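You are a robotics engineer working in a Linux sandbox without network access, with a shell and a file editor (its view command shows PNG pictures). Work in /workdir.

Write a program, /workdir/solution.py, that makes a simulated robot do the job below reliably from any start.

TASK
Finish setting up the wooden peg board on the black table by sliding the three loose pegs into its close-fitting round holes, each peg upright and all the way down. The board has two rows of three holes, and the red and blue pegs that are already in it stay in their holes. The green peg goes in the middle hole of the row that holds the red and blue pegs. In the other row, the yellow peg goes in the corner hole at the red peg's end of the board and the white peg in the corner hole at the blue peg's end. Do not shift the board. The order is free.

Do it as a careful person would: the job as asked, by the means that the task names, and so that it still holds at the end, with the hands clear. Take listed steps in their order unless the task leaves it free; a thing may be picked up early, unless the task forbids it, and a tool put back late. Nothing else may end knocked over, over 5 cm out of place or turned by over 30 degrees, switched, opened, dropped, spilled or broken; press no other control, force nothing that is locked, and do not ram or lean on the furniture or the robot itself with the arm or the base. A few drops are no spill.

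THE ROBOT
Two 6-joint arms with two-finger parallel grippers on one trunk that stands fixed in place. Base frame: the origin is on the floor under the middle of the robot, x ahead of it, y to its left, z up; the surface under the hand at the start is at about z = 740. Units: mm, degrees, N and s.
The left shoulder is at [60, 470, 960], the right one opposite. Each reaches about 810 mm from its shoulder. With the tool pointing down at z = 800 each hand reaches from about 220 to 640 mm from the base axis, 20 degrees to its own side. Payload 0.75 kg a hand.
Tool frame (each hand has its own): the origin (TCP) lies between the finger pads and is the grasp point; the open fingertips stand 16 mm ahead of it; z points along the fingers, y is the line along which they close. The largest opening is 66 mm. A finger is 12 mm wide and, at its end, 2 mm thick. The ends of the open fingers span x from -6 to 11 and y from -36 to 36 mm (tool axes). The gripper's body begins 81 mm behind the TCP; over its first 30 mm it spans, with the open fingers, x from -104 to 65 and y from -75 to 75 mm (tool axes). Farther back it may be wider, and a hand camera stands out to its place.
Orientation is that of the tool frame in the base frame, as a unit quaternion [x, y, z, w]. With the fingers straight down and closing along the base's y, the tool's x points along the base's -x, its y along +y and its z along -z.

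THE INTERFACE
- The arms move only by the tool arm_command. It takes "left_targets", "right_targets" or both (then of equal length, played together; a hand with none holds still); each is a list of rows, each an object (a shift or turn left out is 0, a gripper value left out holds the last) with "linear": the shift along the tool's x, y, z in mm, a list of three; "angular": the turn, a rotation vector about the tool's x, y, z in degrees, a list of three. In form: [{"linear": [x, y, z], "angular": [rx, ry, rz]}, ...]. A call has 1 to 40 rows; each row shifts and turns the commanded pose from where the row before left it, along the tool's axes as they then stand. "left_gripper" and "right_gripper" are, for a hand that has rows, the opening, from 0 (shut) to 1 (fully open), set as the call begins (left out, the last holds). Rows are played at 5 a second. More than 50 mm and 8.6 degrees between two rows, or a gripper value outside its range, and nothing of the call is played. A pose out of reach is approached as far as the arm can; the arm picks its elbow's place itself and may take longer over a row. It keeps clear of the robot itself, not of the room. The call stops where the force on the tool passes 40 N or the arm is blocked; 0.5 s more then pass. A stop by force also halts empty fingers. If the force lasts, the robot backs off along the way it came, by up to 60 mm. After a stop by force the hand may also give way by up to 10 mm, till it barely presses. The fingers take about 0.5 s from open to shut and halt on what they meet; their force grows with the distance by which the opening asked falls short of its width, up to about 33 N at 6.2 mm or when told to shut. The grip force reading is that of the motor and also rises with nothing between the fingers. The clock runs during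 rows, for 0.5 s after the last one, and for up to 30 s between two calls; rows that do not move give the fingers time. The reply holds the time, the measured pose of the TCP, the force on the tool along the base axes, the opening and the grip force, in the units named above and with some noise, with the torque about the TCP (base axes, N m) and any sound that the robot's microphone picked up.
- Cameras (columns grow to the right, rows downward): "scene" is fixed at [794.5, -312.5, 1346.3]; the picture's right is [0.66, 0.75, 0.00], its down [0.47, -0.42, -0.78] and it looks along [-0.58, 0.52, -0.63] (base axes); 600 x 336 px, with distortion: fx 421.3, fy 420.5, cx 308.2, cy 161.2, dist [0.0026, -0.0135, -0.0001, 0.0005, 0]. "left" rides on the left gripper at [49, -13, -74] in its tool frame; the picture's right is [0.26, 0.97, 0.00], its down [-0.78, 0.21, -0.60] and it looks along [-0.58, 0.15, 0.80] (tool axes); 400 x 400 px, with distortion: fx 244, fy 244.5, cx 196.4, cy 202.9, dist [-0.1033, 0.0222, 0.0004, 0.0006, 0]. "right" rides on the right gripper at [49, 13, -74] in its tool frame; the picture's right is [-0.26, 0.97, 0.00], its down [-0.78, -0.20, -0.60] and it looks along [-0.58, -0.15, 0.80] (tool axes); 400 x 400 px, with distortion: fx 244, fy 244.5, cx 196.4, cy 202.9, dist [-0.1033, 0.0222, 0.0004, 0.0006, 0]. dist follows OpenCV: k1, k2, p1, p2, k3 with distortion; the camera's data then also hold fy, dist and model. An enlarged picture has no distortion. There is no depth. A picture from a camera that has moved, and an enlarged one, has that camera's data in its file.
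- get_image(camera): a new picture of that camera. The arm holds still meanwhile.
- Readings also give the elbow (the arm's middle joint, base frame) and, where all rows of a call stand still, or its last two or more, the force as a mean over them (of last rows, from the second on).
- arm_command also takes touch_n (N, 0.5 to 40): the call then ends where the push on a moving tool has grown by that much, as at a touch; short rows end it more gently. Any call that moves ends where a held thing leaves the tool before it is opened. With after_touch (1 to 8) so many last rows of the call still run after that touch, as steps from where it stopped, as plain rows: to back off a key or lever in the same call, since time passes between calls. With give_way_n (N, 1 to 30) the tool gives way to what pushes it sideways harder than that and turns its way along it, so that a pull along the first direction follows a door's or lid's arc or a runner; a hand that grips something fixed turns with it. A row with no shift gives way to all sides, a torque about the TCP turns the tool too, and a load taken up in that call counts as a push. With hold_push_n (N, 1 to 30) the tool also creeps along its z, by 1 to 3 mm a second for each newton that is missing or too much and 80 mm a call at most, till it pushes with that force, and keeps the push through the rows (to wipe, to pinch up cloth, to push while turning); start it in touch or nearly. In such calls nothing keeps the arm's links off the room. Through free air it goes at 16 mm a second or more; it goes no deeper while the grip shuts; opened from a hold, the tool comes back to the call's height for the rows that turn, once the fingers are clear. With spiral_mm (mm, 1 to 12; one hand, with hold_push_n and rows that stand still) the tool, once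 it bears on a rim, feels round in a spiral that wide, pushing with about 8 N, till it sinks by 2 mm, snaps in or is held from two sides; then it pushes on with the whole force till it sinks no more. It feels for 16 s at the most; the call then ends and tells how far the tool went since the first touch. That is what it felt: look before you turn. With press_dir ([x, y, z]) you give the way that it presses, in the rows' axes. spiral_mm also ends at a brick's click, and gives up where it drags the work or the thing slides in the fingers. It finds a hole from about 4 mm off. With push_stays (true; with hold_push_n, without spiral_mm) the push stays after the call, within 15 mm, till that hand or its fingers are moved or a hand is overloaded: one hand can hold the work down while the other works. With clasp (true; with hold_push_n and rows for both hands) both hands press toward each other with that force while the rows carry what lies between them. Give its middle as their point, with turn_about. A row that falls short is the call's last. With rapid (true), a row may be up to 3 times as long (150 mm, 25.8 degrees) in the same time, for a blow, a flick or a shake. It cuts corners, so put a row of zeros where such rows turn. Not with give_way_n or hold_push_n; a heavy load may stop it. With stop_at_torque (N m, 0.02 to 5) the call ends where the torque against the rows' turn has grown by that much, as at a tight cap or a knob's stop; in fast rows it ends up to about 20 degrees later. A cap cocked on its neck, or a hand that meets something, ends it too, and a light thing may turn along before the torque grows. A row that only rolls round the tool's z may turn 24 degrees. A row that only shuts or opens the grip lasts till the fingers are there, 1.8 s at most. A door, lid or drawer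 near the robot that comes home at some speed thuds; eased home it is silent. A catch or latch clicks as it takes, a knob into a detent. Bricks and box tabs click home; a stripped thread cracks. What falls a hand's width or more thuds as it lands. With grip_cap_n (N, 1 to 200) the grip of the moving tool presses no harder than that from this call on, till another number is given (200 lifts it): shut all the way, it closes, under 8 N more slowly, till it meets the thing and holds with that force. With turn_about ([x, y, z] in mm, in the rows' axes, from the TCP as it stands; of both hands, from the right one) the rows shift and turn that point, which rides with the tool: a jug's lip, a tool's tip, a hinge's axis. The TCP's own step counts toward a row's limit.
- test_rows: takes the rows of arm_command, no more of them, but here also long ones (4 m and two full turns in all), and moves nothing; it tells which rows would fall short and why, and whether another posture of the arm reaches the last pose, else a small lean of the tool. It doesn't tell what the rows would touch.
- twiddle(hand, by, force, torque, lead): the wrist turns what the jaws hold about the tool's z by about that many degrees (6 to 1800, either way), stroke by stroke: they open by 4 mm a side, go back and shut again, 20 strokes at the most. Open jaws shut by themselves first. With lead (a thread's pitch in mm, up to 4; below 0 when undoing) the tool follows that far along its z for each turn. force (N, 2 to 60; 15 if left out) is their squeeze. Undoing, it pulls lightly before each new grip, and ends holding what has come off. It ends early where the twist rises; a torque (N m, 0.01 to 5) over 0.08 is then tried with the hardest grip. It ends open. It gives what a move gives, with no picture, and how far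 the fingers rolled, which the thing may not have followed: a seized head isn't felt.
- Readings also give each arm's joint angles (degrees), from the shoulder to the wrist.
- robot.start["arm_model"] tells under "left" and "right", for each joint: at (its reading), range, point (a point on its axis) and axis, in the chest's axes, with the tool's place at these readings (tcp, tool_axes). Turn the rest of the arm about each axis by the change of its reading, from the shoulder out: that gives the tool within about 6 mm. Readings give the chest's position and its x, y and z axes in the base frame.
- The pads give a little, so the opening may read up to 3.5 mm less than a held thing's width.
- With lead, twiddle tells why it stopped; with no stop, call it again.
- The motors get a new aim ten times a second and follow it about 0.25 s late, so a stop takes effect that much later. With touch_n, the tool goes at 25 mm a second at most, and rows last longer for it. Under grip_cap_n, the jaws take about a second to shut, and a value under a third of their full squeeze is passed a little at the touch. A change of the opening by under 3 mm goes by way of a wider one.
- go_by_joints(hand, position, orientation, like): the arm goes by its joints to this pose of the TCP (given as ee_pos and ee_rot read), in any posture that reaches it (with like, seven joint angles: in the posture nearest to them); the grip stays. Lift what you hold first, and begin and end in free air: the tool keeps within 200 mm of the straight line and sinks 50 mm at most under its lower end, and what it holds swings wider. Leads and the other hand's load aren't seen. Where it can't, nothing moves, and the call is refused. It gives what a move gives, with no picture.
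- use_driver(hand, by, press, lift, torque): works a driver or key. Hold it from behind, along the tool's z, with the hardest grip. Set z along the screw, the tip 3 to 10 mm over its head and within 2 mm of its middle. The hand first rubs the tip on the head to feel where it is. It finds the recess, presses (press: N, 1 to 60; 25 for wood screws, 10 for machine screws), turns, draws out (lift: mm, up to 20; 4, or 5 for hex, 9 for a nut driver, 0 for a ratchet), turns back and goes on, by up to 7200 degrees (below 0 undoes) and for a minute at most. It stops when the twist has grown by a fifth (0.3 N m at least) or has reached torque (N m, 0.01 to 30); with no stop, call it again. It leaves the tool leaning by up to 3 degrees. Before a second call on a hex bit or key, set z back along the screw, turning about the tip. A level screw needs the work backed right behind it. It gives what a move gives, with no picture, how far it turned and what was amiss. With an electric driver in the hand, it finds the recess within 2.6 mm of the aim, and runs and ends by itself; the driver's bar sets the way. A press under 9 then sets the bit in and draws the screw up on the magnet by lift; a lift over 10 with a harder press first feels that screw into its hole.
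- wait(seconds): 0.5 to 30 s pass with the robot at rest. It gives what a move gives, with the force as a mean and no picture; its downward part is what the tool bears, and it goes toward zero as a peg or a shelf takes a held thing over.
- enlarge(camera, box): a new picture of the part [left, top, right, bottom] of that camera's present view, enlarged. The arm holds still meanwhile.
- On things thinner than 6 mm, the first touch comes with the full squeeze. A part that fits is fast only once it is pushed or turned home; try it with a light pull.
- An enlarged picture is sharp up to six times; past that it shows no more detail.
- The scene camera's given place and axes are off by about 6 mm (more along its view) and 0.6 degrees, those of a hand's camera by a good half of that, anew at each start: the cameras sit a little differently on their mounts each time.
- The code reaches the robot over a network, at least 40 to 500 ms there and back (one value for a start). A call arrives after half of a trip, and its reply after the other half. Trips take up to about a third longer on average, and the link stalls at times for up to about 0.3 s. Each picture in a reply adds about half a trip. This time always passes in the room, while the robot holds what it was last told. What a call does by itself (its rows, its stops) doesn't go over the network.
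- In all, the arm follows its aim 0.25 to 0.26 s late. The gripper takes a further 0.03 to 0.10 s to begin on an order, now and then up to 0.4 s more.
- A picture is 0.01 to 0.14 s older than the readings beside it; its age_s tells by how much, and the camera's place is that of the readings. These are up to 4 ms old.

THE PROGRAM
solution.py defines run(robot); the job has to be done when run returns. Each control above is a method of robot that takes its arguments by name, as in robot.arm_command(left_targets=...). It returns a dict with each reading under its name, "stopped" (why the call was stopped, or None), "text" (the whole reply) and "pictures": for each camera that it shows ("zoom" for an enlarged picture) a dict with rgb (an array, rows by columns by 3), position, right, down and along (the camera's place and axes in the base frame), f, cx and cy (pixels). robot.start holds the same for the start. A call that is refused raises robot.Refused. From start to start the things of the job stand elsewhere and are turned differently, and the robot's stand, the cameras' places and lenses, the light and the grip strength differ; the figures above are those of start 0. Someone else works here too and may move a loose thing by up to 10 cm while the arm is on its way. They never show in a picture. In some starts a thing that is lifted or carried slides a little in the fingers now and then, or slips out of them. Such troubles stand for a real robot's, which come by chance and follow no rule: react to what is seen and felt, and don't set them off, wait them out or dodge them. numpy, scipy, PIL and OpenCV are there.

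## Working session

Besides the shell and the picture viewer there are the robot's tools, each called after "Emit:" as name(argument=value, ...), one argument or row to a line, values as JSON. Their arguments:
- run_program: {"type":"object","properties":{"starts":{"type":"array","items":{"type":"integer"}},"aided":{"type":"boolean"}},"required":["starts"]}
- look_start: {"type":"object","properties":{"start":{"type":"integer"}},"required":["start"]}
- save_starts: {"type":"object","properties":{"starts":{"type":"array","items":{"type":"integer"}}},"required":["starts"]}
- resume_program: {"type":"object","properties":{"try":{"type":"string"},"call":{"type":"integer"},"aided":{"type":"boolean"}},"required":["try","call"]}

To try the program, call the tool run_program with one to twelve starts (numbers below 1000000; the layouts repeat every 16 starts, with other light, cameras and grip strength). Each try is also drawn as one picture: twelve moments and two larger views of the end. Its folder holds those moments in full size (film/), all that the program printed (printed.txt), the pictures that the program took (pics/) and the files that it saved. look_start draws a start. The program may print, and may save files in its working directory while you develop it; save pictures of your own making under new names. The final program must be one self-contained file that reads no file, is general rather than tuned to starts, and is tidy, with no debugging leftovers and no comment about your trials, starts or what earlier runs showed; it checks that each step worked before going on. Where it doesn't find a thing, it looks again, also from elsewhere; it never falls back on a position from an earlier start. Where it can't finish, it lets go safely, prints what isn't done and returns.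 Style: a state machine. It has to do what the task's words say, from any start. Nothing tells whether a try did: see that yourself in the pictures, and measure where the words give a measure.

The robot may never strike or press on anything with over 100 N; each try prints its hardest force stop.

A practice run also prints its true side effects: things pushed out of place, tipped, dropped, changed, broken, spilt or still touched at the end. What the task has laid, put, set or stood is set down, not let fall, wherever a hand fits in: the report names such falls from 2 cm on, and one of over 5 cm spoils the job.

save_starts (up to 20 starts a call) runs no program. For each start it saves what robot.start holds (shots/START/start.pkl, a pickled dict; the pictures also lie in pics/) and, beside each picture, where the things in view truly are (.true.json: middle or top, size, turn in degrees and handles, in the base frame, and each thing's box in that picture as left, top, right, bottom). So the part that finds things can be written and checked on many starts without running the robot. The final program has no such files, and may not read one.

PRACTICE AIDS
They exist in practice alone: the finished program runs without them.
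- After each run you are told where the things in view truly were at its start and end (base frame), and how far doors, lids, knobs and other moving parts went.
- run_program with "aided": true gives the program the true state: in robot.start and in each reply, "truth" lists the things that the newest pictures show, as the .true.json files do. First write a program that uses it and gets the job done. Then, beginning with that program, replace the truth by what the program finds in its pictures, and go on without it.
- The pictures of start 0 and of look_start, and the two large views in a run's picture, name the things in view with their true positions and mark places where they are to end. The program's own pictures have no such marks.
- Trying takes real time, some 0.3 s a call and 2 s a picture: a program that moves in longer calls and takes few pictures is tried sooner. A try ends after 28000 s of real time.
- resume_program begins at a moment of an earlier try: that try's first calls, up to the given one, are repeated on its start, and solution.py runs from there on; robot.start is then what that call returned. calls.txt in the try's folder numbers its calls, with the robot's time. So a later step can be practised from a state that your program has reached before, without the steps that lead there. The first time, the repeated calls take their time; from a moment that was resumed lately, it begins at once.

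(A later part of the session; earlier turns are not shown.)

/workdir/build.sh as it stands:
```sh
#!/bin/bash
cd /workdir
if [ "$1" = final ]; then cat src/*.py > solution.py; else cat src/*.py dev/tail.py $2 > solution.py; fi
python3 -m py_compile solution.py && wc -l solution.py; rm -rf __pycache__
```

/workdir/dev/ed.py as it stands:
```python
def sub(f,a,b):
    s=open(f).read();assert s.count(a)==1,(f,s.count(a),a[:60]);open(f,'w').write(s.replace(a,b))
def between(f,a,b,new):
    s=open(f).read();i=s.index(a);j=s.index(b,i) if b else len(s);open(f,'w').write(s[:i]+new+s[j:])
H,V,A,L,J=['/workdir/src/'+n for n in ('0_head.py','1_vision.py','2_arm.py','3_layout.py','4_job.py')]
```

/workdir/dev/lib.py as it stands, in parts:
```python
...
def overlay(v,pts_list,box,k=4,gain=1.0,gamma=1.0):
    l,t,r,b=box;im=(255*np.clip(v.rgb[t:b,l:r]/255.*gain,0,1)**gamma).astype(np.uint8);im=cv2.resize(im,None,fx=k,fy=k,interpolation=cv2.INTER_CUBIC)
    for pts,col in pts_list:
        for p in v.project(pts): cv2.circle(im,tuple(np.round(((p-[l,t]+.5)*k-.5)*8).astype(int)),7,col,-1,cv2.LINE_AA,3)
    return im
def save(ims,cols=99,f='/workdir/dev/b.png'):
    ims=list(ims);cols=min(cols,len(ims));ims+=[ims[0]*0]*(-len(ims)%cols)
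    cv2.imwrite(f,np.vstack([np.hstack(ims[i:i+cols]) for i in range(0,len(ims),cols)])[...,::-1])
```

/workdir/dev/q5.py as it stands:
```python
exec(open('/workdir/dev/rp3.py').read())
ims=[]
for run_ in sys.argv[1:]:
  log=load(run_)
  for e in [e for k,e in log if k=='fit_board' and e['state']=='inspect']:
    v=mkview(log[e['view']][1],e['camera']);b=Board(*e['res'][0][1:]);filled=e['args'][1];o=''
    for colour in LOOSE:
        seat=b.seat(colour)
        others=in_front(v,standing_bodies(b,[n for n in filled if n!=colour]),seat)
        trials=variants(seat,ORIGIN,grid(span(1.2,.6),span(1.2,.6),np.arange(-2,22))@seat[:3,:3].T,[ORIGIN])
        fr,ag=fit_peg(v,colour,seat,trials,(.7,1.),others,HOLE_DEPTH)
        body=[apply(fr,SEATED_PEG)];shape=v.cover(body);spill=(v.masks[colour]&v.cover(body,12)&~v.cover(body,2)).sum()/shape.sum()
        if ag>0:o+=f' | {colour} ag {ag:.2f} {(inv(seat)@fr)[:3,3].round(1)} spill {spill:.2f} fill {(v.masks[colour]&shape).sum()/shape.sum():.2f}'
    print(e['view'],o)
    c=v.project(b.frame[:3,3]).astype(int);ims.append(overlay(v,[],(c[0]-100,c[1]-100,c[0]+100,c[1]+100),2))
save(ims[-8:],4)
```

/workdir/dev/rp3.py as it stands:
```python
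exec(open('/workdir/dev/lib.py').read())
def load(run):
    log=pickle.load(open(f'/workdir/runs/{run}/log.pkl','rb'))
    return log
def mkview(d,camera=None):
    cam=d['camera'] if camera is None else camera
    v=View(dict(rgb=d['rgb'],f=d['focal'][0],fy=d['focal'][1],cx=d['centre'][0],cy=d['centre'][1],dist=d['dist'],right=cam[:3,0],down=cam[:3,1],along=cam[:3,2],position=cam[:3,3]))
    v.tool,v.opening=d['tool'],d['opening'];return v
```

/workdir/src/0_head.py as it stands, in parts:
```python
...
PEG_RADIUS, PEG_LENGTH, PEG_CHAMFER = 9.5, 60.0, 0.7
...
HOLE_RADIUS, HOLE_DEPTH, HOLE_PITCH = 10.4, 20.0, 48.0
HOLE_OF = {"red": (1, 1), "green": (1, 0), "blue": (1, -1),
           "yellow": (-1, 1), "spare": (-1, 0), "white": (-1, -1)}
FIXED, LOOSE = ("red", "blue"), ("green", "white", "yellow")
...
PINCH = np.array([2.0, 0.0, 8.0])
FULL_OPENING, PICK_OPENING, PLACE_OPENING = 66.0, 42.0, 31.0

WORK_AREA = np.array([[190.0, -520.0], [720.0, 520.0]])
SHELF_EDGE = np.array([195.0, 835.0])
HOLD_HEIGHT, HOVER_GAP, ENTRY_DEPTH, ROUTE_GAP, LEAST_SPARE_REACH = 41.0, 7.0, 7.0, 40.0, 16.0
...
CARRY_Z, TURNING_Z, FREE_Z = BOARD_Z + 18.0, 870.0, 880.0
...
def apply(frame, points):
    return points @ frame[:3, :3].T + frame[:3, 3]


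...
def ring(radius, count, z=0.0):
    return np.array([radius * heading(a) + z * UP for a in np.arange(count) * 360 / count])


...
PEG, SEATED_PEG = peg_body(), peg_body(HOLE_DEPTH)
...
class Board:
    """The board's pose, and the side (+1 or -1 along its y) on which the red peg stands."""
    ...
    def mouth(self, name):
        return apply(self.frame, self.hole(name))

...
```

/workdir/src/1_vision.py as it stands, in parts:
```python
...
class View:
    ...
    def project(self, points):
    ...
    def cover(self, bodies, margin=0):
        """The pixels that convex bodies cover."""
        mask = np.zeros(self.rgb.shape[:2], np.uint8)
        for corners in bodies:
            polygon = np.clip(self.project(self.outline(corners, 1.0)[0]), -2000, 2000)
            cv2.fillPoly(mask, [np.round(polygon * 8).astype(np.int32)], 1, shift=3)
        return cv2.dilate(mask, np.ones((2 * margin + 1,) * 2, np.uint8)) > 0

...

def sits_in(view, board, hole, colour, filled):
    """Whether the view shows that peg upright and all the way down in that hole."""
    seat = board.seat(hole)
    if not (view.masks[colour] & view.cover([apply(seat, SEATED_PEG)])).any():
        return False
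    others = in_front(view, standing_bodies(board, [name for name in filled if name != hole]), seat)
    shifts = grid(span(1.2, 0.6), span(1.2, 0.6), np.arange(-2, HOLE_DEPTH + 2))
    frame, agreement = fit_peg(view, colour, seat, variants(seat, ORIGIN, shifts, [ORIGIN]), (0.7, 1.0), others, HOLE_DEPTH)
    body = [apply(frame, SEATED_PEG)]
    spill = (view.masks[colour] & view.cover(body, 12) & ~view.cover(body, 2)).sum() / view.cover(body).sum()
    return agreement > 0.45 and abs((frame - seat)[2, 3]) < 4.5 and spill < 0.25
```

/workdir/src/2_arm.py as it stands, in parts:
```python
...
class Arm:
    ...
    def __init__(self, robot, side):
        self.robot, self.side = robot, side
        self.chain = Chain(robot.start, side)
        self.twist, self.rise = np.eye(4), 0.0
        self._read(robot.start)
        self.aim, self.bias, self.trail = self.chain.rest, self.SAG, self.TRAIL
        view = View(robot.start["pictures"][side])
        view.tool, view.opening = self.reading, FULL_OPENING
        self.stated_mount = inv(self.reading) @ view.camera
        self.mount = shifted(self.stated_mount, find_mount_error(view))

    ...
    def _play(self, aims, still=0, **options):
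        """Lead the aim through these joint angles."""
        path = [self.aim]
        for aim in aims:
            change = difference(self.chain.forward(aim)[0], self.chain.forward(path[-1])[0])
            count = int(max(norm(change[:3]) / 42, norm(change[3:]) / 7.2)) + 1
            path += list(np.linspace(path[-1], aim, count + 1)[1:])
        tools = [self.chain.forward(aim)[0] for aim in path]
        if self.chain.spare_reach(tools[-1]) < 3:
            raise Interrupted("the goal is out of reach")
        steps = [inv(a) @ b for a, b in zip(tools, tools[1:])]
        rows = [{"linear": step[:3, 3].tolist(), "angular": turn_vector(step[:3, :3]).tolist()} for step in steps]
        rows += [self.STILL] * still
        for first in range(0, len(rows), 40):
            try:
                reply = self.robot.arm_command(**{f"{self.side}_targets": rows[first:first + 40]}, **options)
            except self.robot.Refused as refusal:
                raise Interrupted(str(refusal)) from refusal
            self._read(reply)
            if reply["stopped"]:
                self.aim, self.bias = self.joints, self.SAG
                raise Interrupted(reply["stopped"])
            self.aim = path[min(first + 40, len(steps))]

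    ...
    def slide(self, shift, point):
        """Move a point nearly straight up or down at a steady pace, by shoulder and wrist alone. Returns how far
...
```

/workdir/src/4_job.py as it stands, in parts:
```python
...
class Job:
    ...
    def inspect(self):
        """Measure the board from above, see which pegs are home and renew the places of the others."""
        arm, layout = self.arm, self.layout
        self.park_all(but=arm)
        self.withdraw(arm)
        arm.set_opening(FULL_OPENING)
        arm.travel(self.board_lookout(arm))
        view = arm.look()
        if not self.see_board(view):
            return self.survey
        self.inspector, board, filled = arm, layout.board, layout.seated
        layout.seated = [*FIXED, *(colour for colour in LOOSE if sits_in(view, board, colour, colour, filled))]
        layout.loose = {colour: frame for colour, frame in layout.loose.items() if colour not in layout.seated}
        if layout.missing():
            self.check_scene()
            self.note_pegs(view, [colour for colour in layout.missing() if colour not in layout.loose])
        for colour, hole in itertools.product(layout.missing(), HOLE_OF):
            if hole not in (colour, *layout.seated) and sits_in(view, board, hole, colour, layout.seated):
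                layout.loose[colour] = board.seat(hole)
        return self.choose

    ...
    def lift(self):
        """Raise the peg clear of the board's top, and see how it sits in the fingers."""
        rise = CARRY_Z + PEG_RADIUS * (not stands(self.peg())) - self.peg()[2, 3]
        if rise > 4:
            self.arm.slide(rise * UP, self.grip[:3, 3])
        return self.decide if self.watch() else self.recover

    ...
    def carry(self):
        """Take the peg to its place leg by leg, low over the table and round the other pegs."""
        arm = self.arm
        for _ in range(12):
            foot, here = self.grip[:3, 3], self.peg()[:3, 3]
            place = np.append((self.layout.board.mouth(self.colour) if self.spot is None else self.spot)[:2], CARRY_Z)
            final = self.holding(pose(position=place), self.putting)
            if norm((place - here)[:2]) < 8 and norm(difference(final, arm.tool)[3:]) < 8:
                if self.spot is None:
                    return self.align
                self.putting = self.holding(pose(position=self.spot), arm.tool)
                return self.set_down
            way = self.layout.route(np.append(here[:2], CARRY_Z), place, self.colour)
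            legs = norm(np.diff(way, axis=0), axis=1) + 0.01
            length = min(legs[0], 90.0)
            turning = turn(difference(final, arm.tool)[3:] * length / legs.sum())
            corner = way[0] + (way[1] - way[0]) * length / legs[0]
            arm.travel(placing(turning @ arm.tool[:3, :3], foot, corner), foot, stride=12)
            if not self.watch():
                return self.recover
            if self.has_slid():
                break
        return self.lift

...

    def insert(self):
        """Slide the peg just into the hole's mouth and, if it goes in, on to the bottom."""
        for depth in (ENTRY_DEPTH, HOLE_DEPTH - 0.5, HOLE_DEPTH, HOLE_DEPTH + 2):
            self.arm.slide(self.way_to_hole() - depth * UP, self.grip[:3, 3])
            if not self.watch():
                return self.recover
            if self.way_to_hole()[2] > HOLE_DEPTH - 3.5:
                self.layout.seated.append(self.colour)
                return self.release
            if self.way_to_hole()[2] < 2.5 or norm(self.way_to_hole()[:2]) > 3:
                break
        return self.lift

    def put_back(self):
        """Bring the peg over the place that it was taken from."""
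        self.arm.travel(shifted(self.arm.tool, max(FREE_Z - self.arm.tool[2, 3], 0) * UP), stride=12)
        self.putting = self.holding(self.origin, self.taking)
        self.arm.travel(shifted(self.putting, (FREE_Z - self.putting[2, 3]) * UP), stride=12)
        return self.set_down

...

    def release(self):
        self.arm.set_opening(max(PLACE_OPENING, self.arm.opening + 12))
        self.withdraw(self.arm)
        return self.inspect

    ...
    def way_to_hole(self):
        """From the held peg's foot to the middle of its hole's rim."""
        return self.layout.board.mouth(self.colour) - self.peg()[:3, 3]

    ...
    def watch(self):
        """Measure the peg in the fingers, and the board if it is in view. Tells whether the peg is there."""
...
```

Emit:
run_program(
  starts=[3,4],
  aided=true,
)

```text
start 3: the program ran to its end; ended at 134 s after 96 calls; force stops 0; side effects: none; picture: runs/011_start3/film.png
truly, at the start (base frame, mm): wooden peg middle [433.0, -97.0, 770.0], turned -120.0 degrees; back middle hole top [304.0, 70.0, 746.0], turned -90.0 degrees; wooden peg middle [300.0, 200.0, 770.0], turned -90.0 degrees; front left hole top [256.0, 118.0, 746.0], turned -90.0 degrees; wooden peg middle [282.0, -147.0, 770.0], turned 36.0 degrees; front right hole top [256.0, 22.0, 746.0], turned -90.0 degrees; wooden peg middle [304.0, 118.0, 776.0], turned -90.0 degrees; wooden peg middle [304.0, 22.0, 776.0], turned -90.0 degrees; peg board middle [280.0, 70.0, 753.0], turned -90.0 degrees; tumbler middle [545.0, 30.0, 786.0], turned -90.0 degrees; lid middle [680.0, 30.0, 900.0], turned -60.0 degrees; travel mug middle [680.0, 30.0, 816.0], turned -60.0 degrees; spare ball middle [640.0, 393.0, 775.0], turned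 -90.0 degrees; spare ball middle [634.0, 466.0, 775.0], turned -90.0 degrees
truly, at the end (base frame, mm): wooden peg middle [433.0, -97.0, 770.0], turned -120.0 degrees; back middle hole top [304.0, 70.0, 746.0], turned -90.0 degrees; wooden peg middle [300.0, 200.0, 770.0], turned -90.0 degrees; front left hole top [256.0, 118.0, 746.0], turned -90.0 degrees; wooden peg middle [282.0, -147.0, 770.0], turned 36.0 degrees; front right hole top [256.0, 22.0, 746.0], turned -90.0 degrees; foam ball middle [576.0, -501.0, 772.0], turned -87.0 degrees; spare ball middle [634.0, 466.0, 775.0], turned -90.0 degrees; spare ball middle [640.0, 393.0, 775.0], turned -90.0 degrees; second target rod middle [652.0, -496.0, 774.0], turned to 0.0 degrees (shut 0.0, open 8.0); wooden peg middle [304.0, 118.0, 776.0], turned -90.0 degrees; foam ball middle [608.0, -692.0, 773.0], turned -75.0 degrees; spare ball middle [703.0, 463.0, 775.0], turned -90.0 degrees
truly, parts that move: second target rod turns from 0 (shut) to 8 (open) degrees: 0 at the start, 0 to 0 on the way, 0 at the end
left
 step 2.0 z -0.3 -1.3 -2.2 -7.2 -11.1 -12.6 -11.4 -13.6 -15.3 -17.4 -19.8 -22.6 -25.3 -27.0
    rad 0.7 0.9 0.7 -1.6 -2.4 -1.1 3.2 1.1 -0.5 -1.8 -0.4 -0.2 -0.1 0.3
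    tan 0.9 -0.2 0.2 0.2 0.3 0.5 -0.8 -0.3 0.1 0.2 0.1 0.0 -0.0 -0.1
    ld1 0.55 0.65 0.75 0.45 0.30 0.37 0.61 0.56 0.65 0.68 0.64 0.57 0.49 0.48
 step 3.0 z 0.1 -2.9 -6.1 -9.7 -11.4 -14.2 -17.9 -20.7 -24.4 -28.2
    rad 0.4 -0.6 -0.8 -0.4 0.5 0.2 0.2 -0.1 -0.6 -1.5
    tan -0.4 0.0 0.4 0.3 0.3 -0.8 -0.5 -0.1 0.3 0.3
    ld1 0.40 0.42 0.36 0.30 0.44 0.45 0.38 0.40 0.33 0.22
 step 4.5 z -0.5 -2.6 -8.3 -14.1 -17.7 -23.6 -27.1
    rad -0.2 0.7 -0.2 -1.5 -1.9 -1.6 -0.0
    tan -0.4 1.1 -0.8 -0.7 0.8 0.7 -0.5
    ld1 0.48 0.67 0.54 0.44 0.56 0.39 0.39
right
 step 2.0 z -1.2 -0.7 -0.8 -3.1 -5.2 -7.1 -8.8 -12.5 -13.4 -14.6 -15.3 -19.5 -22.6 -22.3 -22.9 -26.0 -27.1
    rad -1.2 0.9 0.5 0.5 -0.7 -1.1 -0.7 -0.7 -0.5 0.5 1.5 -1.5 -0.9 0.8 2.2 0.7 -0.4
    tan -0.7 -0.8 0.7 0.7 0.3 0.4 0.3 -0.1 -0.1 -0.1 -0.2 -0.4 -0.1 -0.2 -0.2 -0.2 -0.2
    ld1 0.46 0.70 0.90 0.80 0.81 0.84 0.88 0.72 0.85 0.88 0.99 0.77 0.63 0.86 0.97 0.84 0.84
 step 3.0 z 0.3 -0.8 -4.0 -5.5 -8.0 -12.8 -18.9 -20.3 -22.9 -26.6
    rad 1.3 0.7 -1.7 0.1 1.2 0.1 -2.9 -0.8 0.2 -0.3
    tan 0.7 0.7 -1.1 -0.4 0.6 0.6 0.7 -0.9 -1.2 -0.1
    ld1 0.56 0.75 0.76 0.93 0.96 0.75 0.48 0.66 0.71 0.64
 step 4.5 z -0.4 -5.3 -10.5 -15.9 -17.5 -22.0 -24.8 -29.9
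    rad 0.3 -1.1 -2.1 -1.7 3.6 -0.3 -0.2 -0.7
    tan -0.3 -0.6 -0.5 -0.6 1.0 -0.3 -0.3 0.4
    ld1 0.78 0.77 0.68 0.62 0.85 0.86 1.16 0.90

start 4: the program ran to its end; ended at 148 s after 98 calls; force stops 0; side effects: none; picture: runs/011_start4/film.png
truly, at the start (base frame, mm): wooden peg middle [490.0, -180.0, 770.0], turned -149.0 degrees; back middle hole top [404.0, -84.0, 746.0], turned -90.0 degrees; wooden peg middle [400.0, 46.0, 770.0], turned -90.0 degrees; front left hole top [356.0, -36.0, 746.0], turned -90.0 degrees; wooden peg middle [378.0, -347.0, 770.0], turned -168.0 degrees; front right hole top [356.0, -132.0, 746.0], turned -90.0 degrees; wooden peg middle [404.0, -36.0, 776.0], turned -90.0 degrees; peg board middle [380.0, -84.0, 753.0], turned -90.0 degrees; wooden peg middle [404.0, -132.0, 776.0], turned -90.0 degrees; tumbler middle [645.0, 30.0, 786.0], turned -90.0 degrees; foam ball middle [676.0, -501.0, 772.0], turned -87.0 degrees; second target rod middle [752.0, -496.0, 774.0], turned to 0.0 degrees (shut 0.0, open 8.0); lid middle [780.0, 30.0, 900.0], turned -60.0 degrees
truly, at the end (base frame, mm): wooden peg middle [490.0, -180.0, 770.0], turned -149.0 degrees; back middle hole top [404.0, -84.0, 746.0], turned -90.0 degrees; wooden peg middle [400.0, 46.0, 770.0], turned -90.0 degrees; front left hole top [356.0, -36.0, 746.0], turned -90.0 degrees; wooden peg middle [378.0, -347.0, 770.0], turned -168.0 degrees; front right hole top [356.0, -132.0, 746.0], turned -90.0 degrees; wooden peg middle [404.0, -132.0, 776.0], turned -90.0 degrees; foam ball middle [676.0, -501.0, 772.0], turned -87.0 degrees; peg board middle [380.0, -84.0, 753.0], turned -90.0 degrees
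truly, parts that move: second target rod turns from 0 (shut) to 8 (open) degrees: 0 at the start, 0 to 0 on the way, 0 at the end
left
 step 2.0 z 0.0 -0.8 -3.6 -5.6 -6.5 -9.3 -11.2 -13.8 -15.5 -18.3 -19.3 -22.2 -24.0 -25.9 -31.0
    rad 0.0 0.7 0.1 0.0 -0.1 -0.7 -1.1 -0.1 0.8 0.1 -0.1 -0.8 -0.8 -1.3 -1.7
    tan 0.4 0.3 0.3 -1.2 -0.8 1.1 1.1 -0.1 -0.2 -0.2 -0.2 -0.2 -0.2 -0.2 -0.2
    ld1 0.92 1.03 0.93 0.95 1.07 0.99 1.02 0.95 0.97 0.88 0.99 0.91 0.95 0.99 0.53
 step 3.0 z 0.1 -0.4 -5.2 -10.8 -12.5 -16.0 -18.9 -21.6 -25.4 -26.2
    rad 0.4 0.7 -0.3 -1.5 -0.6 0.2 -0.5 -0.3 -0.9 -0.2
    tan 0.7 -0.8 -0.8 1.1 0.3 0.2 0.2 0.2 -1.3 -0.9
    ld1 0.94 1.26 1.07 0.81 0.96 0.90 0.92 0.96 0.89 0.99
 step 4.5 z 0.2 -5.5 -9.8 -16.5 -20.3 -25.9 -26.6
    rad 0.8 0.1 -0.9 -2.4 -0.8 -0.9 0.1
    tan -0.1 -0.1 -0.1 -0.0 -0.1 -1.1 0.1
    ld1 1.07 0.94 1.03 0.84 0.88 0.79 0.84
right
 step 2.0 z -0.6 -5.1 -6.5 -8.8 -8.5 -12.3 -13.3 -15.3 -17.1 -19.4 -23.2 -26.0
    rad 1.5 -2.3 -0.1 -0.2 1.1 0.3 0.1 -0.4 -0.4 -0.2 -1.1 -1.8
    tan 0.3 0.7 -0.2 -0.2 -0.2 1.3 0.5 -0.6 -0.6 -0.7 0.1 0.5
    ld1 0.36 0.14 0.21 0.13 0.35 0.15 0.25 0.27 0.30 0.32 0.15 0.09
 step 3.0 z 0.1 -1.8 -3.7 -9.8 -11.5 -13.1 -15.4 -18.5 -22.1 -24.8 -29.7
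    rad 0.4 0.4 0.0 -1.2 -0.3 1.3 0.7 -0.8 -0.5 -0.3 -2.0
    tan -0.0 -0.8 -0.8 1.1 1.1 -0.9 0.6 0.6 -0.2 -0.2 -0.5
    ld1 0.18 0.30 0.42 0.05 0.20 0.33 0.43 0.44 0.38 0.42 0.16
 step 4.5 z 0.3 -4.7 -8.8 -14.0 -17.4 -21.3 -25.8 -28.6
    rad 1.3 -0.6 -0.2 -1.0 0.2 -0.7 -0.2 -0.9
    tan 0.9 1.0 0.2 -0.6 -0.6 0.5 -0.3 -0.3
    ld1 0.24 0.20 0.20 0.19 0.30 0.39 0.39 0.23
```

```bash
cd /workdir; python3 dev/q5.py 010_start2 010_start5 | cut -c1-260
```

```text
12 
92  | green ag 0.69 [ 0.6 -0.3 -0.4] spill 0.00 fill 0.71
186  | green ag 0.68 [ 0.8 -0.2 -0.4] spill 0.00 fill 0.69 | white ag 0.81 [-0.7 -0.2  0. ] spill 0.00 fill 0.88
253  | green ag 0.65 [ 0.7 -0.2 -0.4] spill 0.00 fill 0.73 | white ag 0.70 [-0.5 -0.2  0.1] spill 0.00 fill 0.86 | yellow ag 0.31 [ 0.8 -0.7  0.6] spill 0.00 fill 0.89
280  | green ag 0.71 [ 0.7 -0.2 -0.4] spill 0.00 fill 0.70 | white ag 0.77 [-0.7 -0.4 -0.8] spill 0.00 fill 0.90 | yellow ag 0.45 [ 0.9 -0.8 -0.4] spill 0.00 fill 0.89
307  | green ag 0.73 [ 0.7 -0.4 -1.2] spill 0.00 fill 0.71 | white ag 0.73 [-0.8 -0.2 -0. ] spill 0.00 fill 0.88 | yellow ag 0.44 [ 1.2 -0.7 -2.2] spill 0.00 fill 0.89
324  | green ag 0.70 [ 0.8 -0.3 -1.2] spill 0.00 fill 0.72 | white ag 0.70 [-0.7 -0.8 -0.9] spill 0.00 fill 0.86 | yellow ag 0.37 [ 0.9 -0.8 -0.3] spill 0.00 fill 0.88
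341  | green ag 0.71 [ 0.7 -0.2 -0.3] spill 0.00 fill 0.71 | white ag 0.79 [-0.6 -1.  -1.8] spill 0.00 fill 0.90 | yellow ag 0.54 [ 1.  -0.7 -1.3] spill 0.00 fill 0.88
12 Traceback (most recent call last):
  File "/workdir/dev/q5.py", line 15, in <module>
    c=v.project(b.frame[:3,3]).astype(int);ims.append(overlay(v,[],(c[0]-100,c[1]-100,c[0]+100,c[1]+100),2))
                                                      ~~~~~~~^^^^^^^^^^^^^^^^^^^^^^^^^^^^^^^^^^^^^^^^^^^^^^
  File "<string>", line 6, in overlay
cv2.error: OpenCV(4.12.0) /io/opencv/modules/imgproc/src/resize.cpp:4208: error: (-215:Assertion failed) !ssize.empty() in function 'resize'
```

View /workdir/dev/b.png

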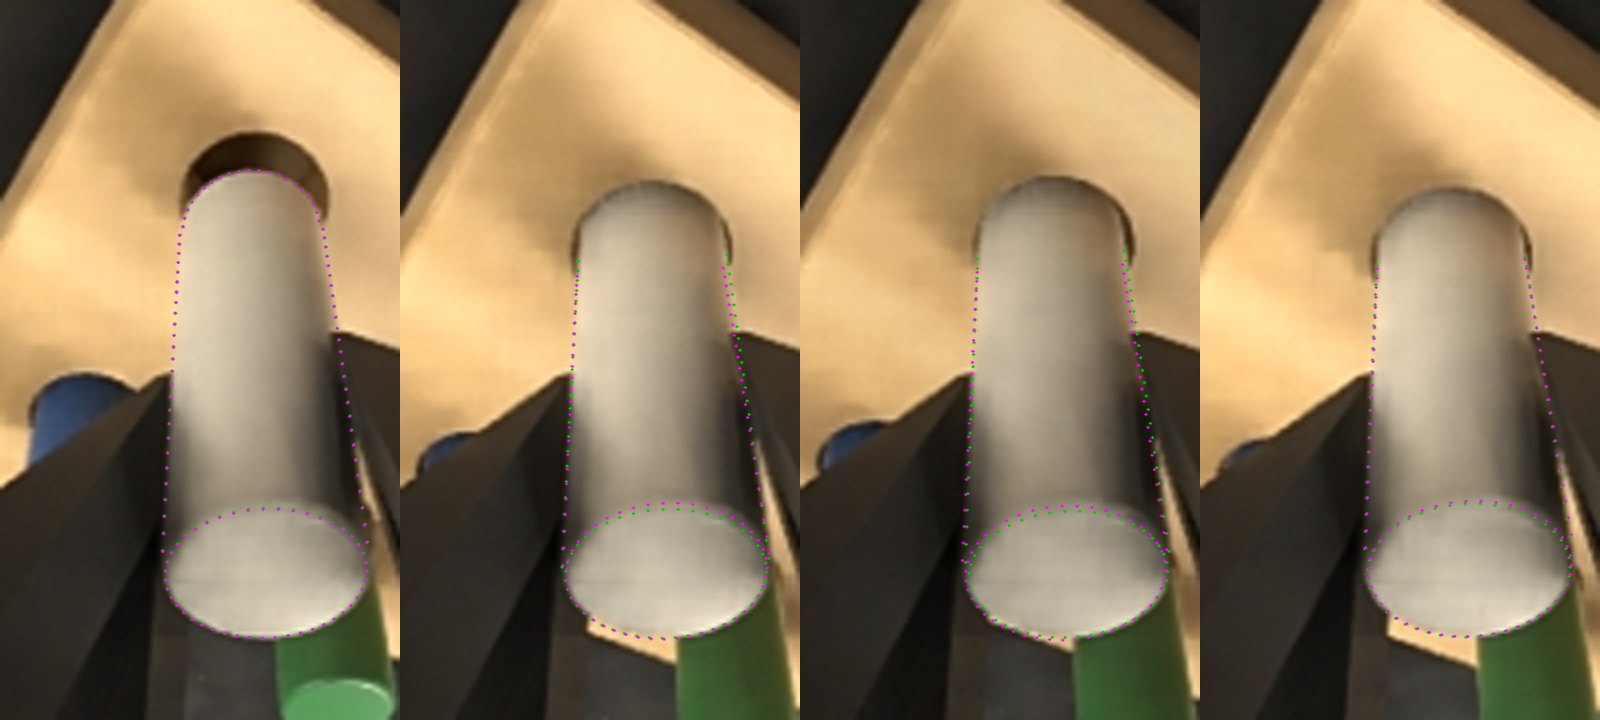

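```bash
cd /workdir; sed -i 's/c=v.project(b.frame\[:3,3\]).astype(int);/c=np.clip(v.project(b.frame[:3,3]).astype(int),100,300);/' dev/q5.py; python3 dev/q5.py 010_start2 010_start5 | cut -c1-260 | tail -12
```

```text
88  | green ag 0.69 [ 0.8  0.1 -0.3] spill 0.00 fill 0.76
179  | green ag 0.73 [ 0.7  0.2 -0.3] spill 0.00 fill 0.77 | white ag 0.76 [0.6 0.1 1. ] spill 0.00 fill 0.94
192  | green ag 0.60 [ 0.5 -0.4  1.6] spill 0.00 fill 0.64 | white ag 0.60 [-0.1 -0.8  0.1] spill 0.00 fill 0.91
273  | green ag 0.61 [ 0.8 -0.  -0.4] spill 0.00 fill 0.67 | white ag 0.71 [ 0.1 -0.5 -0.2] spill 0.00 fill 0.93 | yellow ag 0.25 [1.1 0.2 0.6] spill 0.00 fill 0.82
300  | green ag 0.67 [ 1.   0.1 -0.3] spill 0.00 fill 0.66 | white ag 0.63 [ 0.1 -0.7 -0.9] spill 0.00 fill 0.94 | yellow ag 0.29 [1.1 0.3 0.6] spill 0.00 fill 0.82
355  | green ag 0.68 [0.7 0.  0.5] spill 0.00 fill 0.68 | white ag 0.60 [ 0.2 -0.7 -0.9] spill 0.00 fill 0.93 | yellow ag 0.24 [1.1 0.2 1.6] spill 0.00 fill 0.81
400  | green ag 0.61 [0.7 0.  0.5] spill 0.00 fill 0.67 | white ag 0.72 [ 0.3 -0.2 -0.8] spill 0.00 fill 0.90 | yellow ag 0.34 [1.3 0.5 1.6] spill 0.00 fill 0.81
445  | green ag 0.71 [ 0.9 -0.  -0.3] spill 0.00 fill 0.64 | white ag 0.65 [ 0.3 -0.7 -0.9] spill 0.00 fill 0.93 | yellow ag 0.19 [1.2 0.3 0.6] spill 0.00 fill 0.82
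490  | green ag 0.64 [0.8 0.  0.5] spill 0.00 fill 0.66 | white ag 0.68 [ 0.2 -0.3 -0.7] spill 0.00 fill 0.92 | yellow ag 0.25 [1.  0.  1.6] spill 0.00 fill 0.81
535  | green ag 0.69 [ 1.   0.2 -0.4] spill 0.00 fill 0.65 | white ag 0.71 [-0.1 -0.6 -0.2] spill 0.00 fill 0.92 | yellow ag 0.23 [ 1.3 -0.1 -1.3] spill 0.00 fill 0.84
580  | green ag 0.57 [0.8 0.1 0.6] spill 0.00 fill 0.67 | white ag 0.72 [ 0.2 -0.8 -0.9] spill 0.00 fill 0.94 | yellow ag 0.30 [1.  0.1 1.6] spill 0.00 fill 0.83
625  | green ag 0.63 [ 0.9  0.1 -0.4] spill 0.00 fill 0.67 | white ag 0.69 [ 0.2 -0.6 -0.9] spill 0.00 fill 0.93 | yellow ag 0.46 [ 1.4  0.2 -0.3] spill 0.00 fill 0.83
```

View /workdir/dev/b.png

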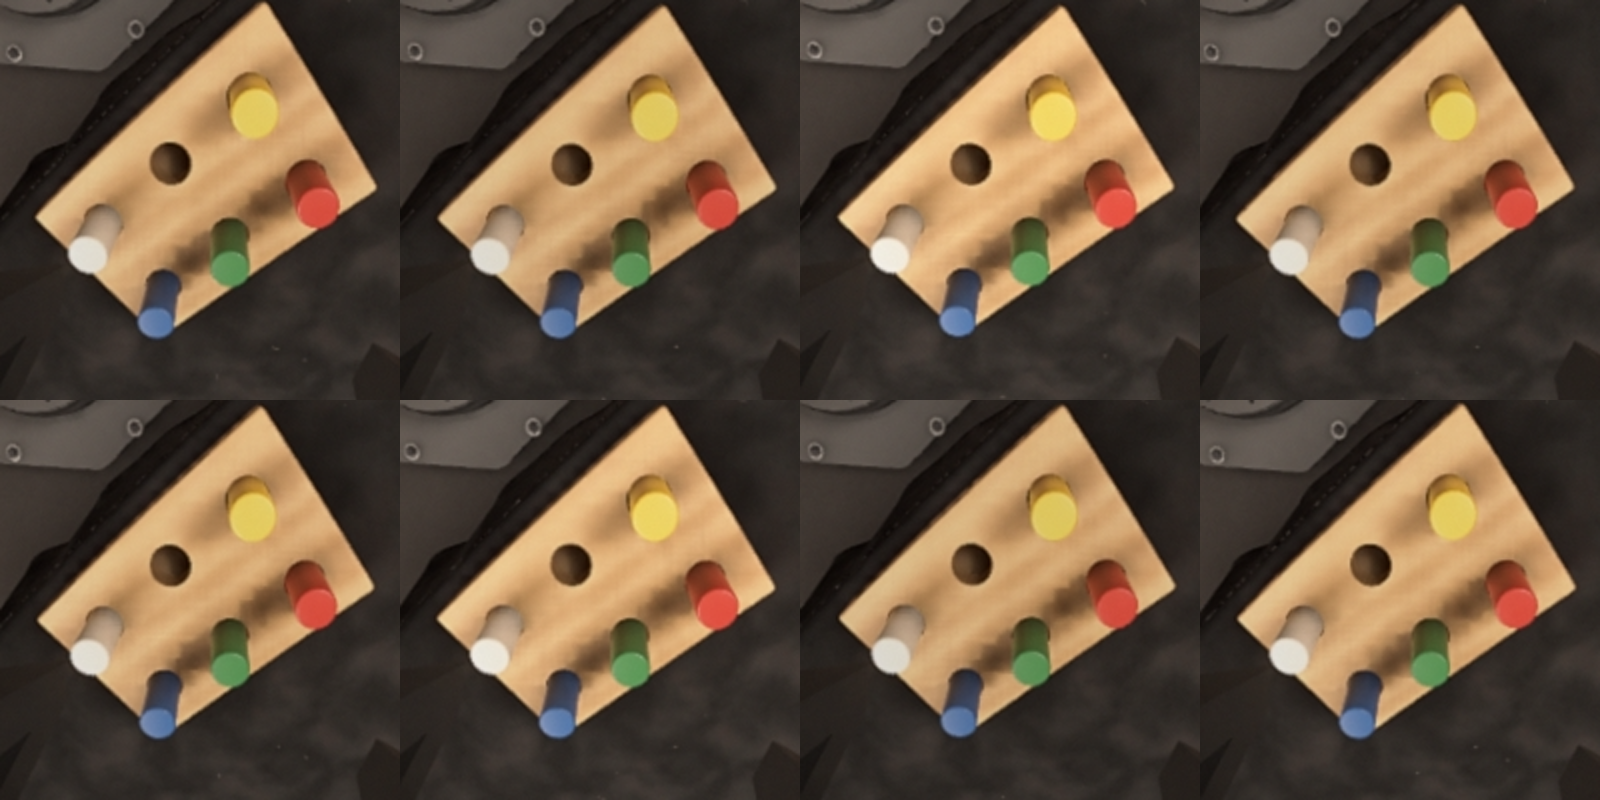

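```bash
cd /workdir; cat > /tmp/e.py <<'EOF'
exec(open('/workdir/dev/ed.py').read())
between(V,'def sits_in(',None,'''def sits_in(view, seat, colour):
    """Whether the view shows that peg upright and all the way down on that seat."""
    top, body = [apply(seat, ring(PEG_RADIUS - 1, 24, PEG_LENGTH))], [apply(seat, SEATED_PEG)]
    mask, top = view.masks[colour], view.cover(top)
    spill = mask & view.cover(body, 12) & ~view.cover(body, 2)
    return (mask & top).sum() > 0.7 * top.sum() and spill.sum() < 0.15 * view.cover(body).sum()
''')
sub(H,'FULL_OPENING, PICK_OPENING, PLACE_OPENING = 66.0, 42.0, 31.0\n','FULL_OPENING, PICK_OPENING, PLACE_OPENING = 66.0, 42.0, 31.0\nFIRM_GRIP, LIGHT_GRIP = 200.0, 3.0\n')
sub(A,'self.aim, self.bias, self.trail = self.chain.rest, self.SAG, self.TRAIL\n','self.aim, self.bias, self.trail, self.squeeze = self.chain.rest, self.SAG, self.TRAIL, FIRM_GRIP\n')
sub(A,'''rows[first:first + 40]}, **options)''','''rows[first:first + 40]},
                                               grip_cap_n=self.squeeze, **options)''')
sub(J,'''        self.inspector, board, filled = arm, layout.board, layout.seated
        layout.seated = [*FIXED, *(colour for colour in LOOSE if sits_in(view, board, colour, colour, filled))]
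''','''        self.inspector, board = arm, layout.board
        layout.seated = [*FIXED, *(colour for colour in LOOSE if sits_in(view, board.seat(colour), colour))]
''')
sub(J,'sits_in(view, board, hole, colour, layout.seated)','sits_in(view, board.seat(hole), colour)')
sub(J,'''        rise = CARRY_Z + PEG_RADIUS''','''        self.arm.squeeze = FIRM_GRIP
        rise = CARRY_Z + PEG_RADIUS''')
sub(J,'''        arm = self.arm
        for attempt in range(5):''','''        arm = self.arm
        arm.squeeze = LIGHT_GRIP
        for attempt in range(5):''')
sub(J,'''    def release(self):
''','''    def release(self):
        self.arm.squeeze = FIRM_GRIP
''')
between(J,'    def insert(self):','    def put_back','''    def insert(self):
        """Slide the peg just into the hole's mouth and, if it goes in, on to the bottom. The grip is light,
        so that the peg yields and not the board."""
        foot = self.grip[:3, 3]
        for depth in (ENTRY_DEPTH, HOLE_DEPTH - 0.5, HOLE_DEPTH):
            sideways = self.layout.board.mouth(self.colour) - apply(self.arm.tool, foot)
            self.arm.slide(np.append(sideways[:2], self.way_to_hole()[2] - depth), foot)
            if not self.watch():
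                return self.recover
            if self.way_to_hole()[2] < 2.5:
                return self.lift
            if self.way_to_hole()[2] > HOLE_DEPTH - 6:
                break
        self.layout.seated.append(self.colour)
        return self.release

''')
EOF
python3 /tmp/e.py; cat > dev/q5.py <<'EOF'
exec(open('/workdir/dev/rp3.py').read())
ims=[]
for run_ in sys.argv[1:]:
  log=load(run_)
  for e in [e for k,e in log if k=='fit_board' and e['state']=='inspect' and e['res'][1]>.65]:
    v=mkview(log[e['view']][1],e['camera']);b=Board(*e['res'][0][1:]);filled=e['args'][1];o=''
    for colour in LOOSE:
      for hole in HOLE_OF:
        seat=b.seat(hole);top=v.cover([apply(seat, ring(PEG_RADIUS - 1, 24, PEG_LENGTH))]);body=[apply(seat,SEATED_PEG)];m=v.masks[colour]
        f=(m&top).sum()/max(top.sum(),1);sp=(m&v.cover(body,12)&~v.cover(body,2)).sum()/max(v.cover(body).sum(),1)
        if f>0.05:o+=f' | {colour}{"" if hole==colour else "@"+hole} {f:.2f} {sp:.2f}'
    print(run_,e['view'],filled[2:],o)
    c=np.clip(v.project(b.frame[:3,3]).astype(int),100,300);ims.append(overlay(v,[],(c[0]-100,c[1]-100,c[0]+100,c[1]+100),2))
save(ims[-8:],4)
EOF
python3 dev/q5.py 010_start2 010_start3 010_start4 010_start5 | awk 'NR%2==0' | cut -c1-200; ./build.sh dev
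```

```text
010_start2 92 ['green']  | green 0.99 0.00
010_start2 253 ['green', 'white', 'yellow']  | green 1.00 0.00 | white 1.00 0.00 | yellow 1.00 0.00
010_start2 307 ['green', 'white']  | green 0.99 0.00 | white 1.00 0.00 | yellow 1.00 0.00
010_start2 341 ['green', 'white']  | green 1.00 0.00 | white 1.00 0.00 | yellow 1.00 0.00
010_start3 162 ['green']  | green 0.65 0.00
010_start3 308 ['green', 'white']  | green 0.99 0.00 | white 0.96 0.00
010_start4 12 [] 
010_start4 259 ['green', 'white']  | green 1.00 0.00 | white 1.00 0.00
010_start5 12 []  | white@yellow 0.07 0.33 | white@spare 0.49 0.78
010_start5 179 ['green', 'white']  | green 0.96 0.00 | white@spare 0.20 0.50 | white 1.00 0.00
010_start5 273 ['green', 'white', 'yellow']  | green 0.99 0.00 | white 1.00 0.00 | yellow 1.00 0.00
010_start5 355 ['green', 'white']  | green 0.98 0.00 | white 1.00 0.00 | yellow 1.00 0.00
010_start5 445 ['green', 'white']  | green 0.98 0.00 | white 1.00 0.00 | yellow 0.99 0.00
010_start5 535 ['green', 'white']  | green 0.99 0.00 | white 1.00 0.00 | yellow 0.99 0.00
010_start5 625 ['green', 'white']  | green 0.98 0.00 | white 1.00 0.00 | yellow 0.99 0.00
1395 solution.py
```

Emit:
run_program(
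  starts=[3,4,6,7],
)

```text
start 3: the program ran to its end; ended at 298 s after 146 calls; force stops 0; side effects: none; picture: runs/012_start3/film.png
truly, at the start (base frame, mm): wooden peg middle [433.0, -97.0, 770.0], turned -120.0 degrees; back middle hole top [304.0, 70.0, 746.0], turned -90.0 degrees; wooden peg middle [300.0, 200.0, 770.0], turned -90.0 degrees; front left hole top [256.0, 118.0, 746.0], turned -90.0 degrees; wooden peg middle [282.0, -147.0, 770.0], turned 36.0 degrees; front right hole top [256.0, 22.0, 746.0], turned -90.0 degrees; wooden peg middle [304.0, 118.0, 776.0], turned -90.0 degrees; wooden peg middle [304.0, 22.0, 776.0], turned -90.0 degrees; peg board middle [280.0, 70.0, 753.0], turned -90.0 degrees; tumbler middle [545.0, 30.0, 786.0], turned -90.0 degrees; lid middle [680.0, 30.0, 900.0], turned -60.0 degrees; travel mug middle [680.0, 30.0, 816.0], turned -60.0 degrees; spare ball middle [640.0, 393.0, 775.0], turned -90.0 degrees; spare ball middle [634.0, 466.0, 775.0], turned -90.0 degrees
truly, at the end (base frame, mm): wooden peg middle [304.0, 70.0, 776.0], turned -97.0 degrees; back middle hole top [304.0, 70.0, 746.0], turned -90.0 degrees; wooden peg middle [256.0, 118.0, 776.0], turned -96.0 degrees; front left hole top [256.0, 118.0, 746.0], turned -90.0 degrees; wooden peg middle [256.0, 22.0, 776.0], turned 13.0 degrees; front right hole top [256.0, 22.0, 746.0], turned -90.0 degrees; foam ball middle [576.0, -501.0, 772.0], turned -87.0 degrees; spare ball middle [634.0, 466.0, 775.0], turned -90.0 degrees; spare ball middle [640.0, 393.0, 775.0], turned -90.0 degrees; second target rod middle [652.0, -496.0, 774.0], turned to 0.0 degrees (shut 0.0, open 8.0); wooden peg middle [304.0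, 118.0, 776.0], turned -90.0 degrees; foam ball middle [608.0, -692.0, 773.0], turned -75.0 degrees; spare ball middle [703.0, 463.0, 775.0], turned -90.0 degrees; ball tray middle [700.0, 430.0, 757.0], turned -88.0 degrees
truly, parts that move: second target rod turns from 0 (shut) to 8 (open) degrees: 0 at the start, 0 to 0 on the way, 0 at the end; first target rod turns from 0 (shut) to 8 (open) degrees: -0 at the start, -0 to -0 on the way, -0 at the end
SiAGLcaIR iASiiAGLcaIR iASiAGLcaIR iF | calls 146 pics 55 t 298 real 231

start 4: the program ran to its end; ended at 338 s after 153 calls; force stops 0; side effects: none; picture: runs/012_start4/film.png
truly, at the start (base frame, mm): wooden peg middle [490.0, -180.0, 770.0], turned -149.0 degrees; back middle hole top [404.0, -84.0, 746.0], turned -90.0 degrees; wooden peg middle [400.0, 46.0, 770.0], turned -90.0 degrees; front left hole top [356.0, -36.0, 746.0], turned -90.0 degrees; wooden peg middle [378.0, -347.0, 770.0], turned -168.0 degrees; front right hole top [356.0, -132.0, 746.0], turned -90.0 degrees; wooden peg middle [404.0, -36.0, 776.0], turned -90.0 degrees; peg board middle [380.0, -84.0, 753.0], turned -90.0 degrees; wooden peg middle [404.0, -132.0, 776.0], turned -90.0 degrees; tumbler middle [645.0, 30.0, 786.0], turned -90.0 degrees; foam ball middle [676.0, -501.0, 772.0], turned -87.0 degrees; second target rod middle [752.0, -496.0, 774.0], turned to 0.0 degrees (shut 0.0, open 8.0); lid middle [780.0, 30.0, 900.0], turned -60.0 degrees
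truly, at the end (base frame, mm): wooden peg middle [405.0, -84.0, 776.0], turned -132.0 degrees; back middle hole top [404.0, -84.0, 746.0], turned -90.0 degrees; wooden peg middle [356.0, -36.0, 776.0], turned -92.0 degrees; front left hole top [356.0, -36.0, 746.0], turned -90.0 degrees; wooden peg middle [356.0, -133.0, 776.0], turned -140.0 degrees; front right hole top [356.0, -132.0, 746.0], turned -90.0 degrees; wooden peg middle [404.0, -132.0, 776.0], turned -90.0 degrees; foam ball middle [676.0, -501.0, 772.0], turned -87.0 degrees; peg board middle [380.0, -84.0, 753.0], turned -90.0 degrees
truly, parts that move: second target rod turns from 0 (shut) to 8 (open) degrees: 0 at the start, 0 to 0 on the way, 0 at the end
Not done: the yellow peg is not in its hole.
SiAGLcaIR iAGLcaIR iAGLcaIR iASiASiSiSiSiSiSiSiSF | calls 153 pics 62 t 338 real 278

start 6: the program ran to its end; ended at 481 s after 235 calls; force stops 0; side effects: none; picture: runs/012_start6/film.png
truly, at the start (base frame, mm): wooden peg middle [338.0, -146.0, 770.0], turned -150.0 degrees; back middle hole top [304.0, 45.0, 746.0], turned -90.0 degrees; wooden peg middle [300.0, 175.0, 770.0], turned -90.0 degrees; front left hole top [256.0, 93.0, 746.0], turned -90.0 degrees; wooden peg middle [257.0, -199.0, 770.0], turned 9.0 degrees; front right hole top [256.0, -3.0, 746.0], turned -90.0 degrees; wooden peg middle [304.0, 93.0, 776.0], turned -90.0 degrees; wooden peg middle [304.0, -3.0, 776.0], turned -90.0 degrees; peg board middle [280.0, 45.0, 753.0], turned -90.0 degrees; foam ball middle [576.0, -451.0, 772.0], turned -87.0 degrees; tumbler middle [545.0, 80.0, 786.0], turned -90.0 degrees; second target rod middle [652.0, -446.0, 774.0], turned to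 0.0 degrees (shut 0.0, open 8.0); lid middle [680.0, 80.0, 900.0], turned -60.0 degrees
truly, at the end (base frame, mm): wooden peg middle [304.0, 45.0, 776.0], turned -135.0 degrees; back middle hole top [304.0, 45.0, 746.0], turned -90.0 degrees; wooden peg middle [256.0, 94.0, 776.0], turned -162.0 degrees; front left hole top [256.0, 93.0, 746.0], turned -90.0 degrees; wooden peg middle [256.0, -3.0, 776.0], turned -14.0 degrees; front right hole top [256.0, -3.0, 746.0], turned -90.0 degrees; foam ball middle [576.0, -451.0, 772.0], turned -87.0 degrees; spare ball middle [640.0, 443.0, 775.0], turned -90.0 degrees; second target rod middle [652.0, -446.0, 774.0], turned to 0.0 degrees (shut 0.0, open 8.0); foam ball middle [608.0, -642.0, 773.0], turned -75.0 degrees; wooden peg middle [304.0, 93.0, 776.0], turned -90.0 degrees; ball tray middle [700.0, 480.0, 757.0], turned -88.0 degrees; fifth target rod middle [667.0, -627.0, 774.0], turned to 0.0 degrees (shut 0.0, open 8.0)
truly, parts that move: second target rod turns from 0 (shut) to 8 (open) degrees: 0 at the start, 0 to 0 on the way, 0 at the end; fifth target rod turns from 0 (shut) to 8 (open) degrees: 0 at the start, 0 to 0 on the way, 0 at the end
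SiAGLcaILcaILcaILcaILcaIR iAGLcaILcaILcaIR iiAGLcaILcDR iAGLcaIR iF | calls 235 pics 77 t 481 real 398

start 7: the program ran to its end; ended at 823 s after 411 calls; force stops 0; side effects: peg green is still touched; picture: runs/012_start7/film.png
truly, at the start (base frame, mm): wooden peg middle [408.0, -194.0, 770.0], turned -33.0 degrees; back middle hole top [354.0, 40.0, 746.0], turned -90.0 degrees; wooden peg middle [350.0, 170.0, 770.0], turned -90.0 degrees; front left hole top [306.0, 88.0, 746.0], turned -90.0 degrees; wooden peg middle [289.0, -81.0, 770.0], turned 70.0 degrees; front right hole top [306.0, -8.0, 746.0], turned -90.0 degrees; wooden peg middle [354.0, 88.0, 776.0], turned -90.0 degrees; wooden peg middle [354.0, -8.0, 776.0], turned -90.0 degrees; peg board middle [330.0, 40.0, 753.0], turned -90.0 degrees; tumbler middle [595.0, 30.0, 786.0], turned -90.0 degrees; spare ball middle [690.0, 393.0, 775.0], turned -90.0 degrees; travel mug middle [730.0, 30.0, 816.0], turned -60.0 degrees; spare ball middle [684.0, 466.0, 775.0], turned -90.0 degrees
truly, at the end (base frame, mm): wooden peg middle [398.0, -72.0, 817.0], turned -17.0 degrees; back middle hole top [354.0, 40.0, 746.0], turned -90.0 degrees; wooden peg middle [350.0, 170.0, 770.0], turned -90.0 degrees; front left hole top [306.0, 88.0, 746.0], turned -90.0 degrees; wooden peg middle [289.0, -81.0, 770.0], turned 70.0 degrees; front right hole top [306.0, -8.0, 746.0], turned -90.0 degrees; wooden peg middle [354.0, -8.0, 776.0], turned -90.0 degrees; peg board middle [330.0, 40.0, 753.0], turned -90.0 degrees; wooden peg middle [354.0, 88.0, 776.0], turned -90.0 degrees; tumbler middle [595.0, 30.0, 786.0], turned -90.0 degrees; travel mug middle [730.0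, 30.0, 816.0], turned -60.0 degrees; lid middle [730.0, 30.0, 900.0], turned -60.0 degrees; spare ball middle [684.0, 466.0, 775.0], turned -90.0 degrees; spare ball middle [690.0, 393.0, 775.0], turned -90.0 degrees
truly, parts that move: second target rod turns from 0 (shut) to 8 (open) degrees: 0 at the start, 0 to 0 on the way, 0 at the end
Traceback (most recent call last):
  File "solution.py", line 1391, in run
    try: _run(r)
         ~~~~^^^
  File "solution.py", line 1319, in run
    Job(robot).run()
    ~~~~~~~~~~~~~~^^
  File "solution.py", line 922, in run
    state = state()
  File "solution.py", line 1357, in g
    _STATES.append(name); return f(self)
                                 ~^^^^^^
  File "solution.py", line 1078, in carry
    if not self.watch():
           ~~~~~~~~~~^^
  File "solution.py", line 1304, in watch
    view = self.arm.look()
  File "solution.py", line 681, in look
    view = View(self.robot.get_image(camera=self.side)["pictures"][self.side])
                ~~~~~~~~~~~~~~~~~~~~^^^^^^^^^^^^^^^^^^
  File "solution.py", line 1379, in g
    if s.n > 700 or _tm.time() - s.t0 > 700: raise RuntimeError("DEV LIMIT")
                                             ^^^^^^^^^^^^^^^^^^^^^^^^^^^^^^^
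RuntimeError: DEV LIMIT

SiAGLcaLcaLcaLcaLcaLcaLcDR iAGLcaLcaLcaLcaLcaLcaLcDR iAGLcaLcaLcaLcaLcaLcaLcDR iAGLcaLcaLcaLcaLcaLcaLcDR iAGLcaLcaLcaLcaLcaLcaLc | calls 412 pics 132 t 823 real 701
```

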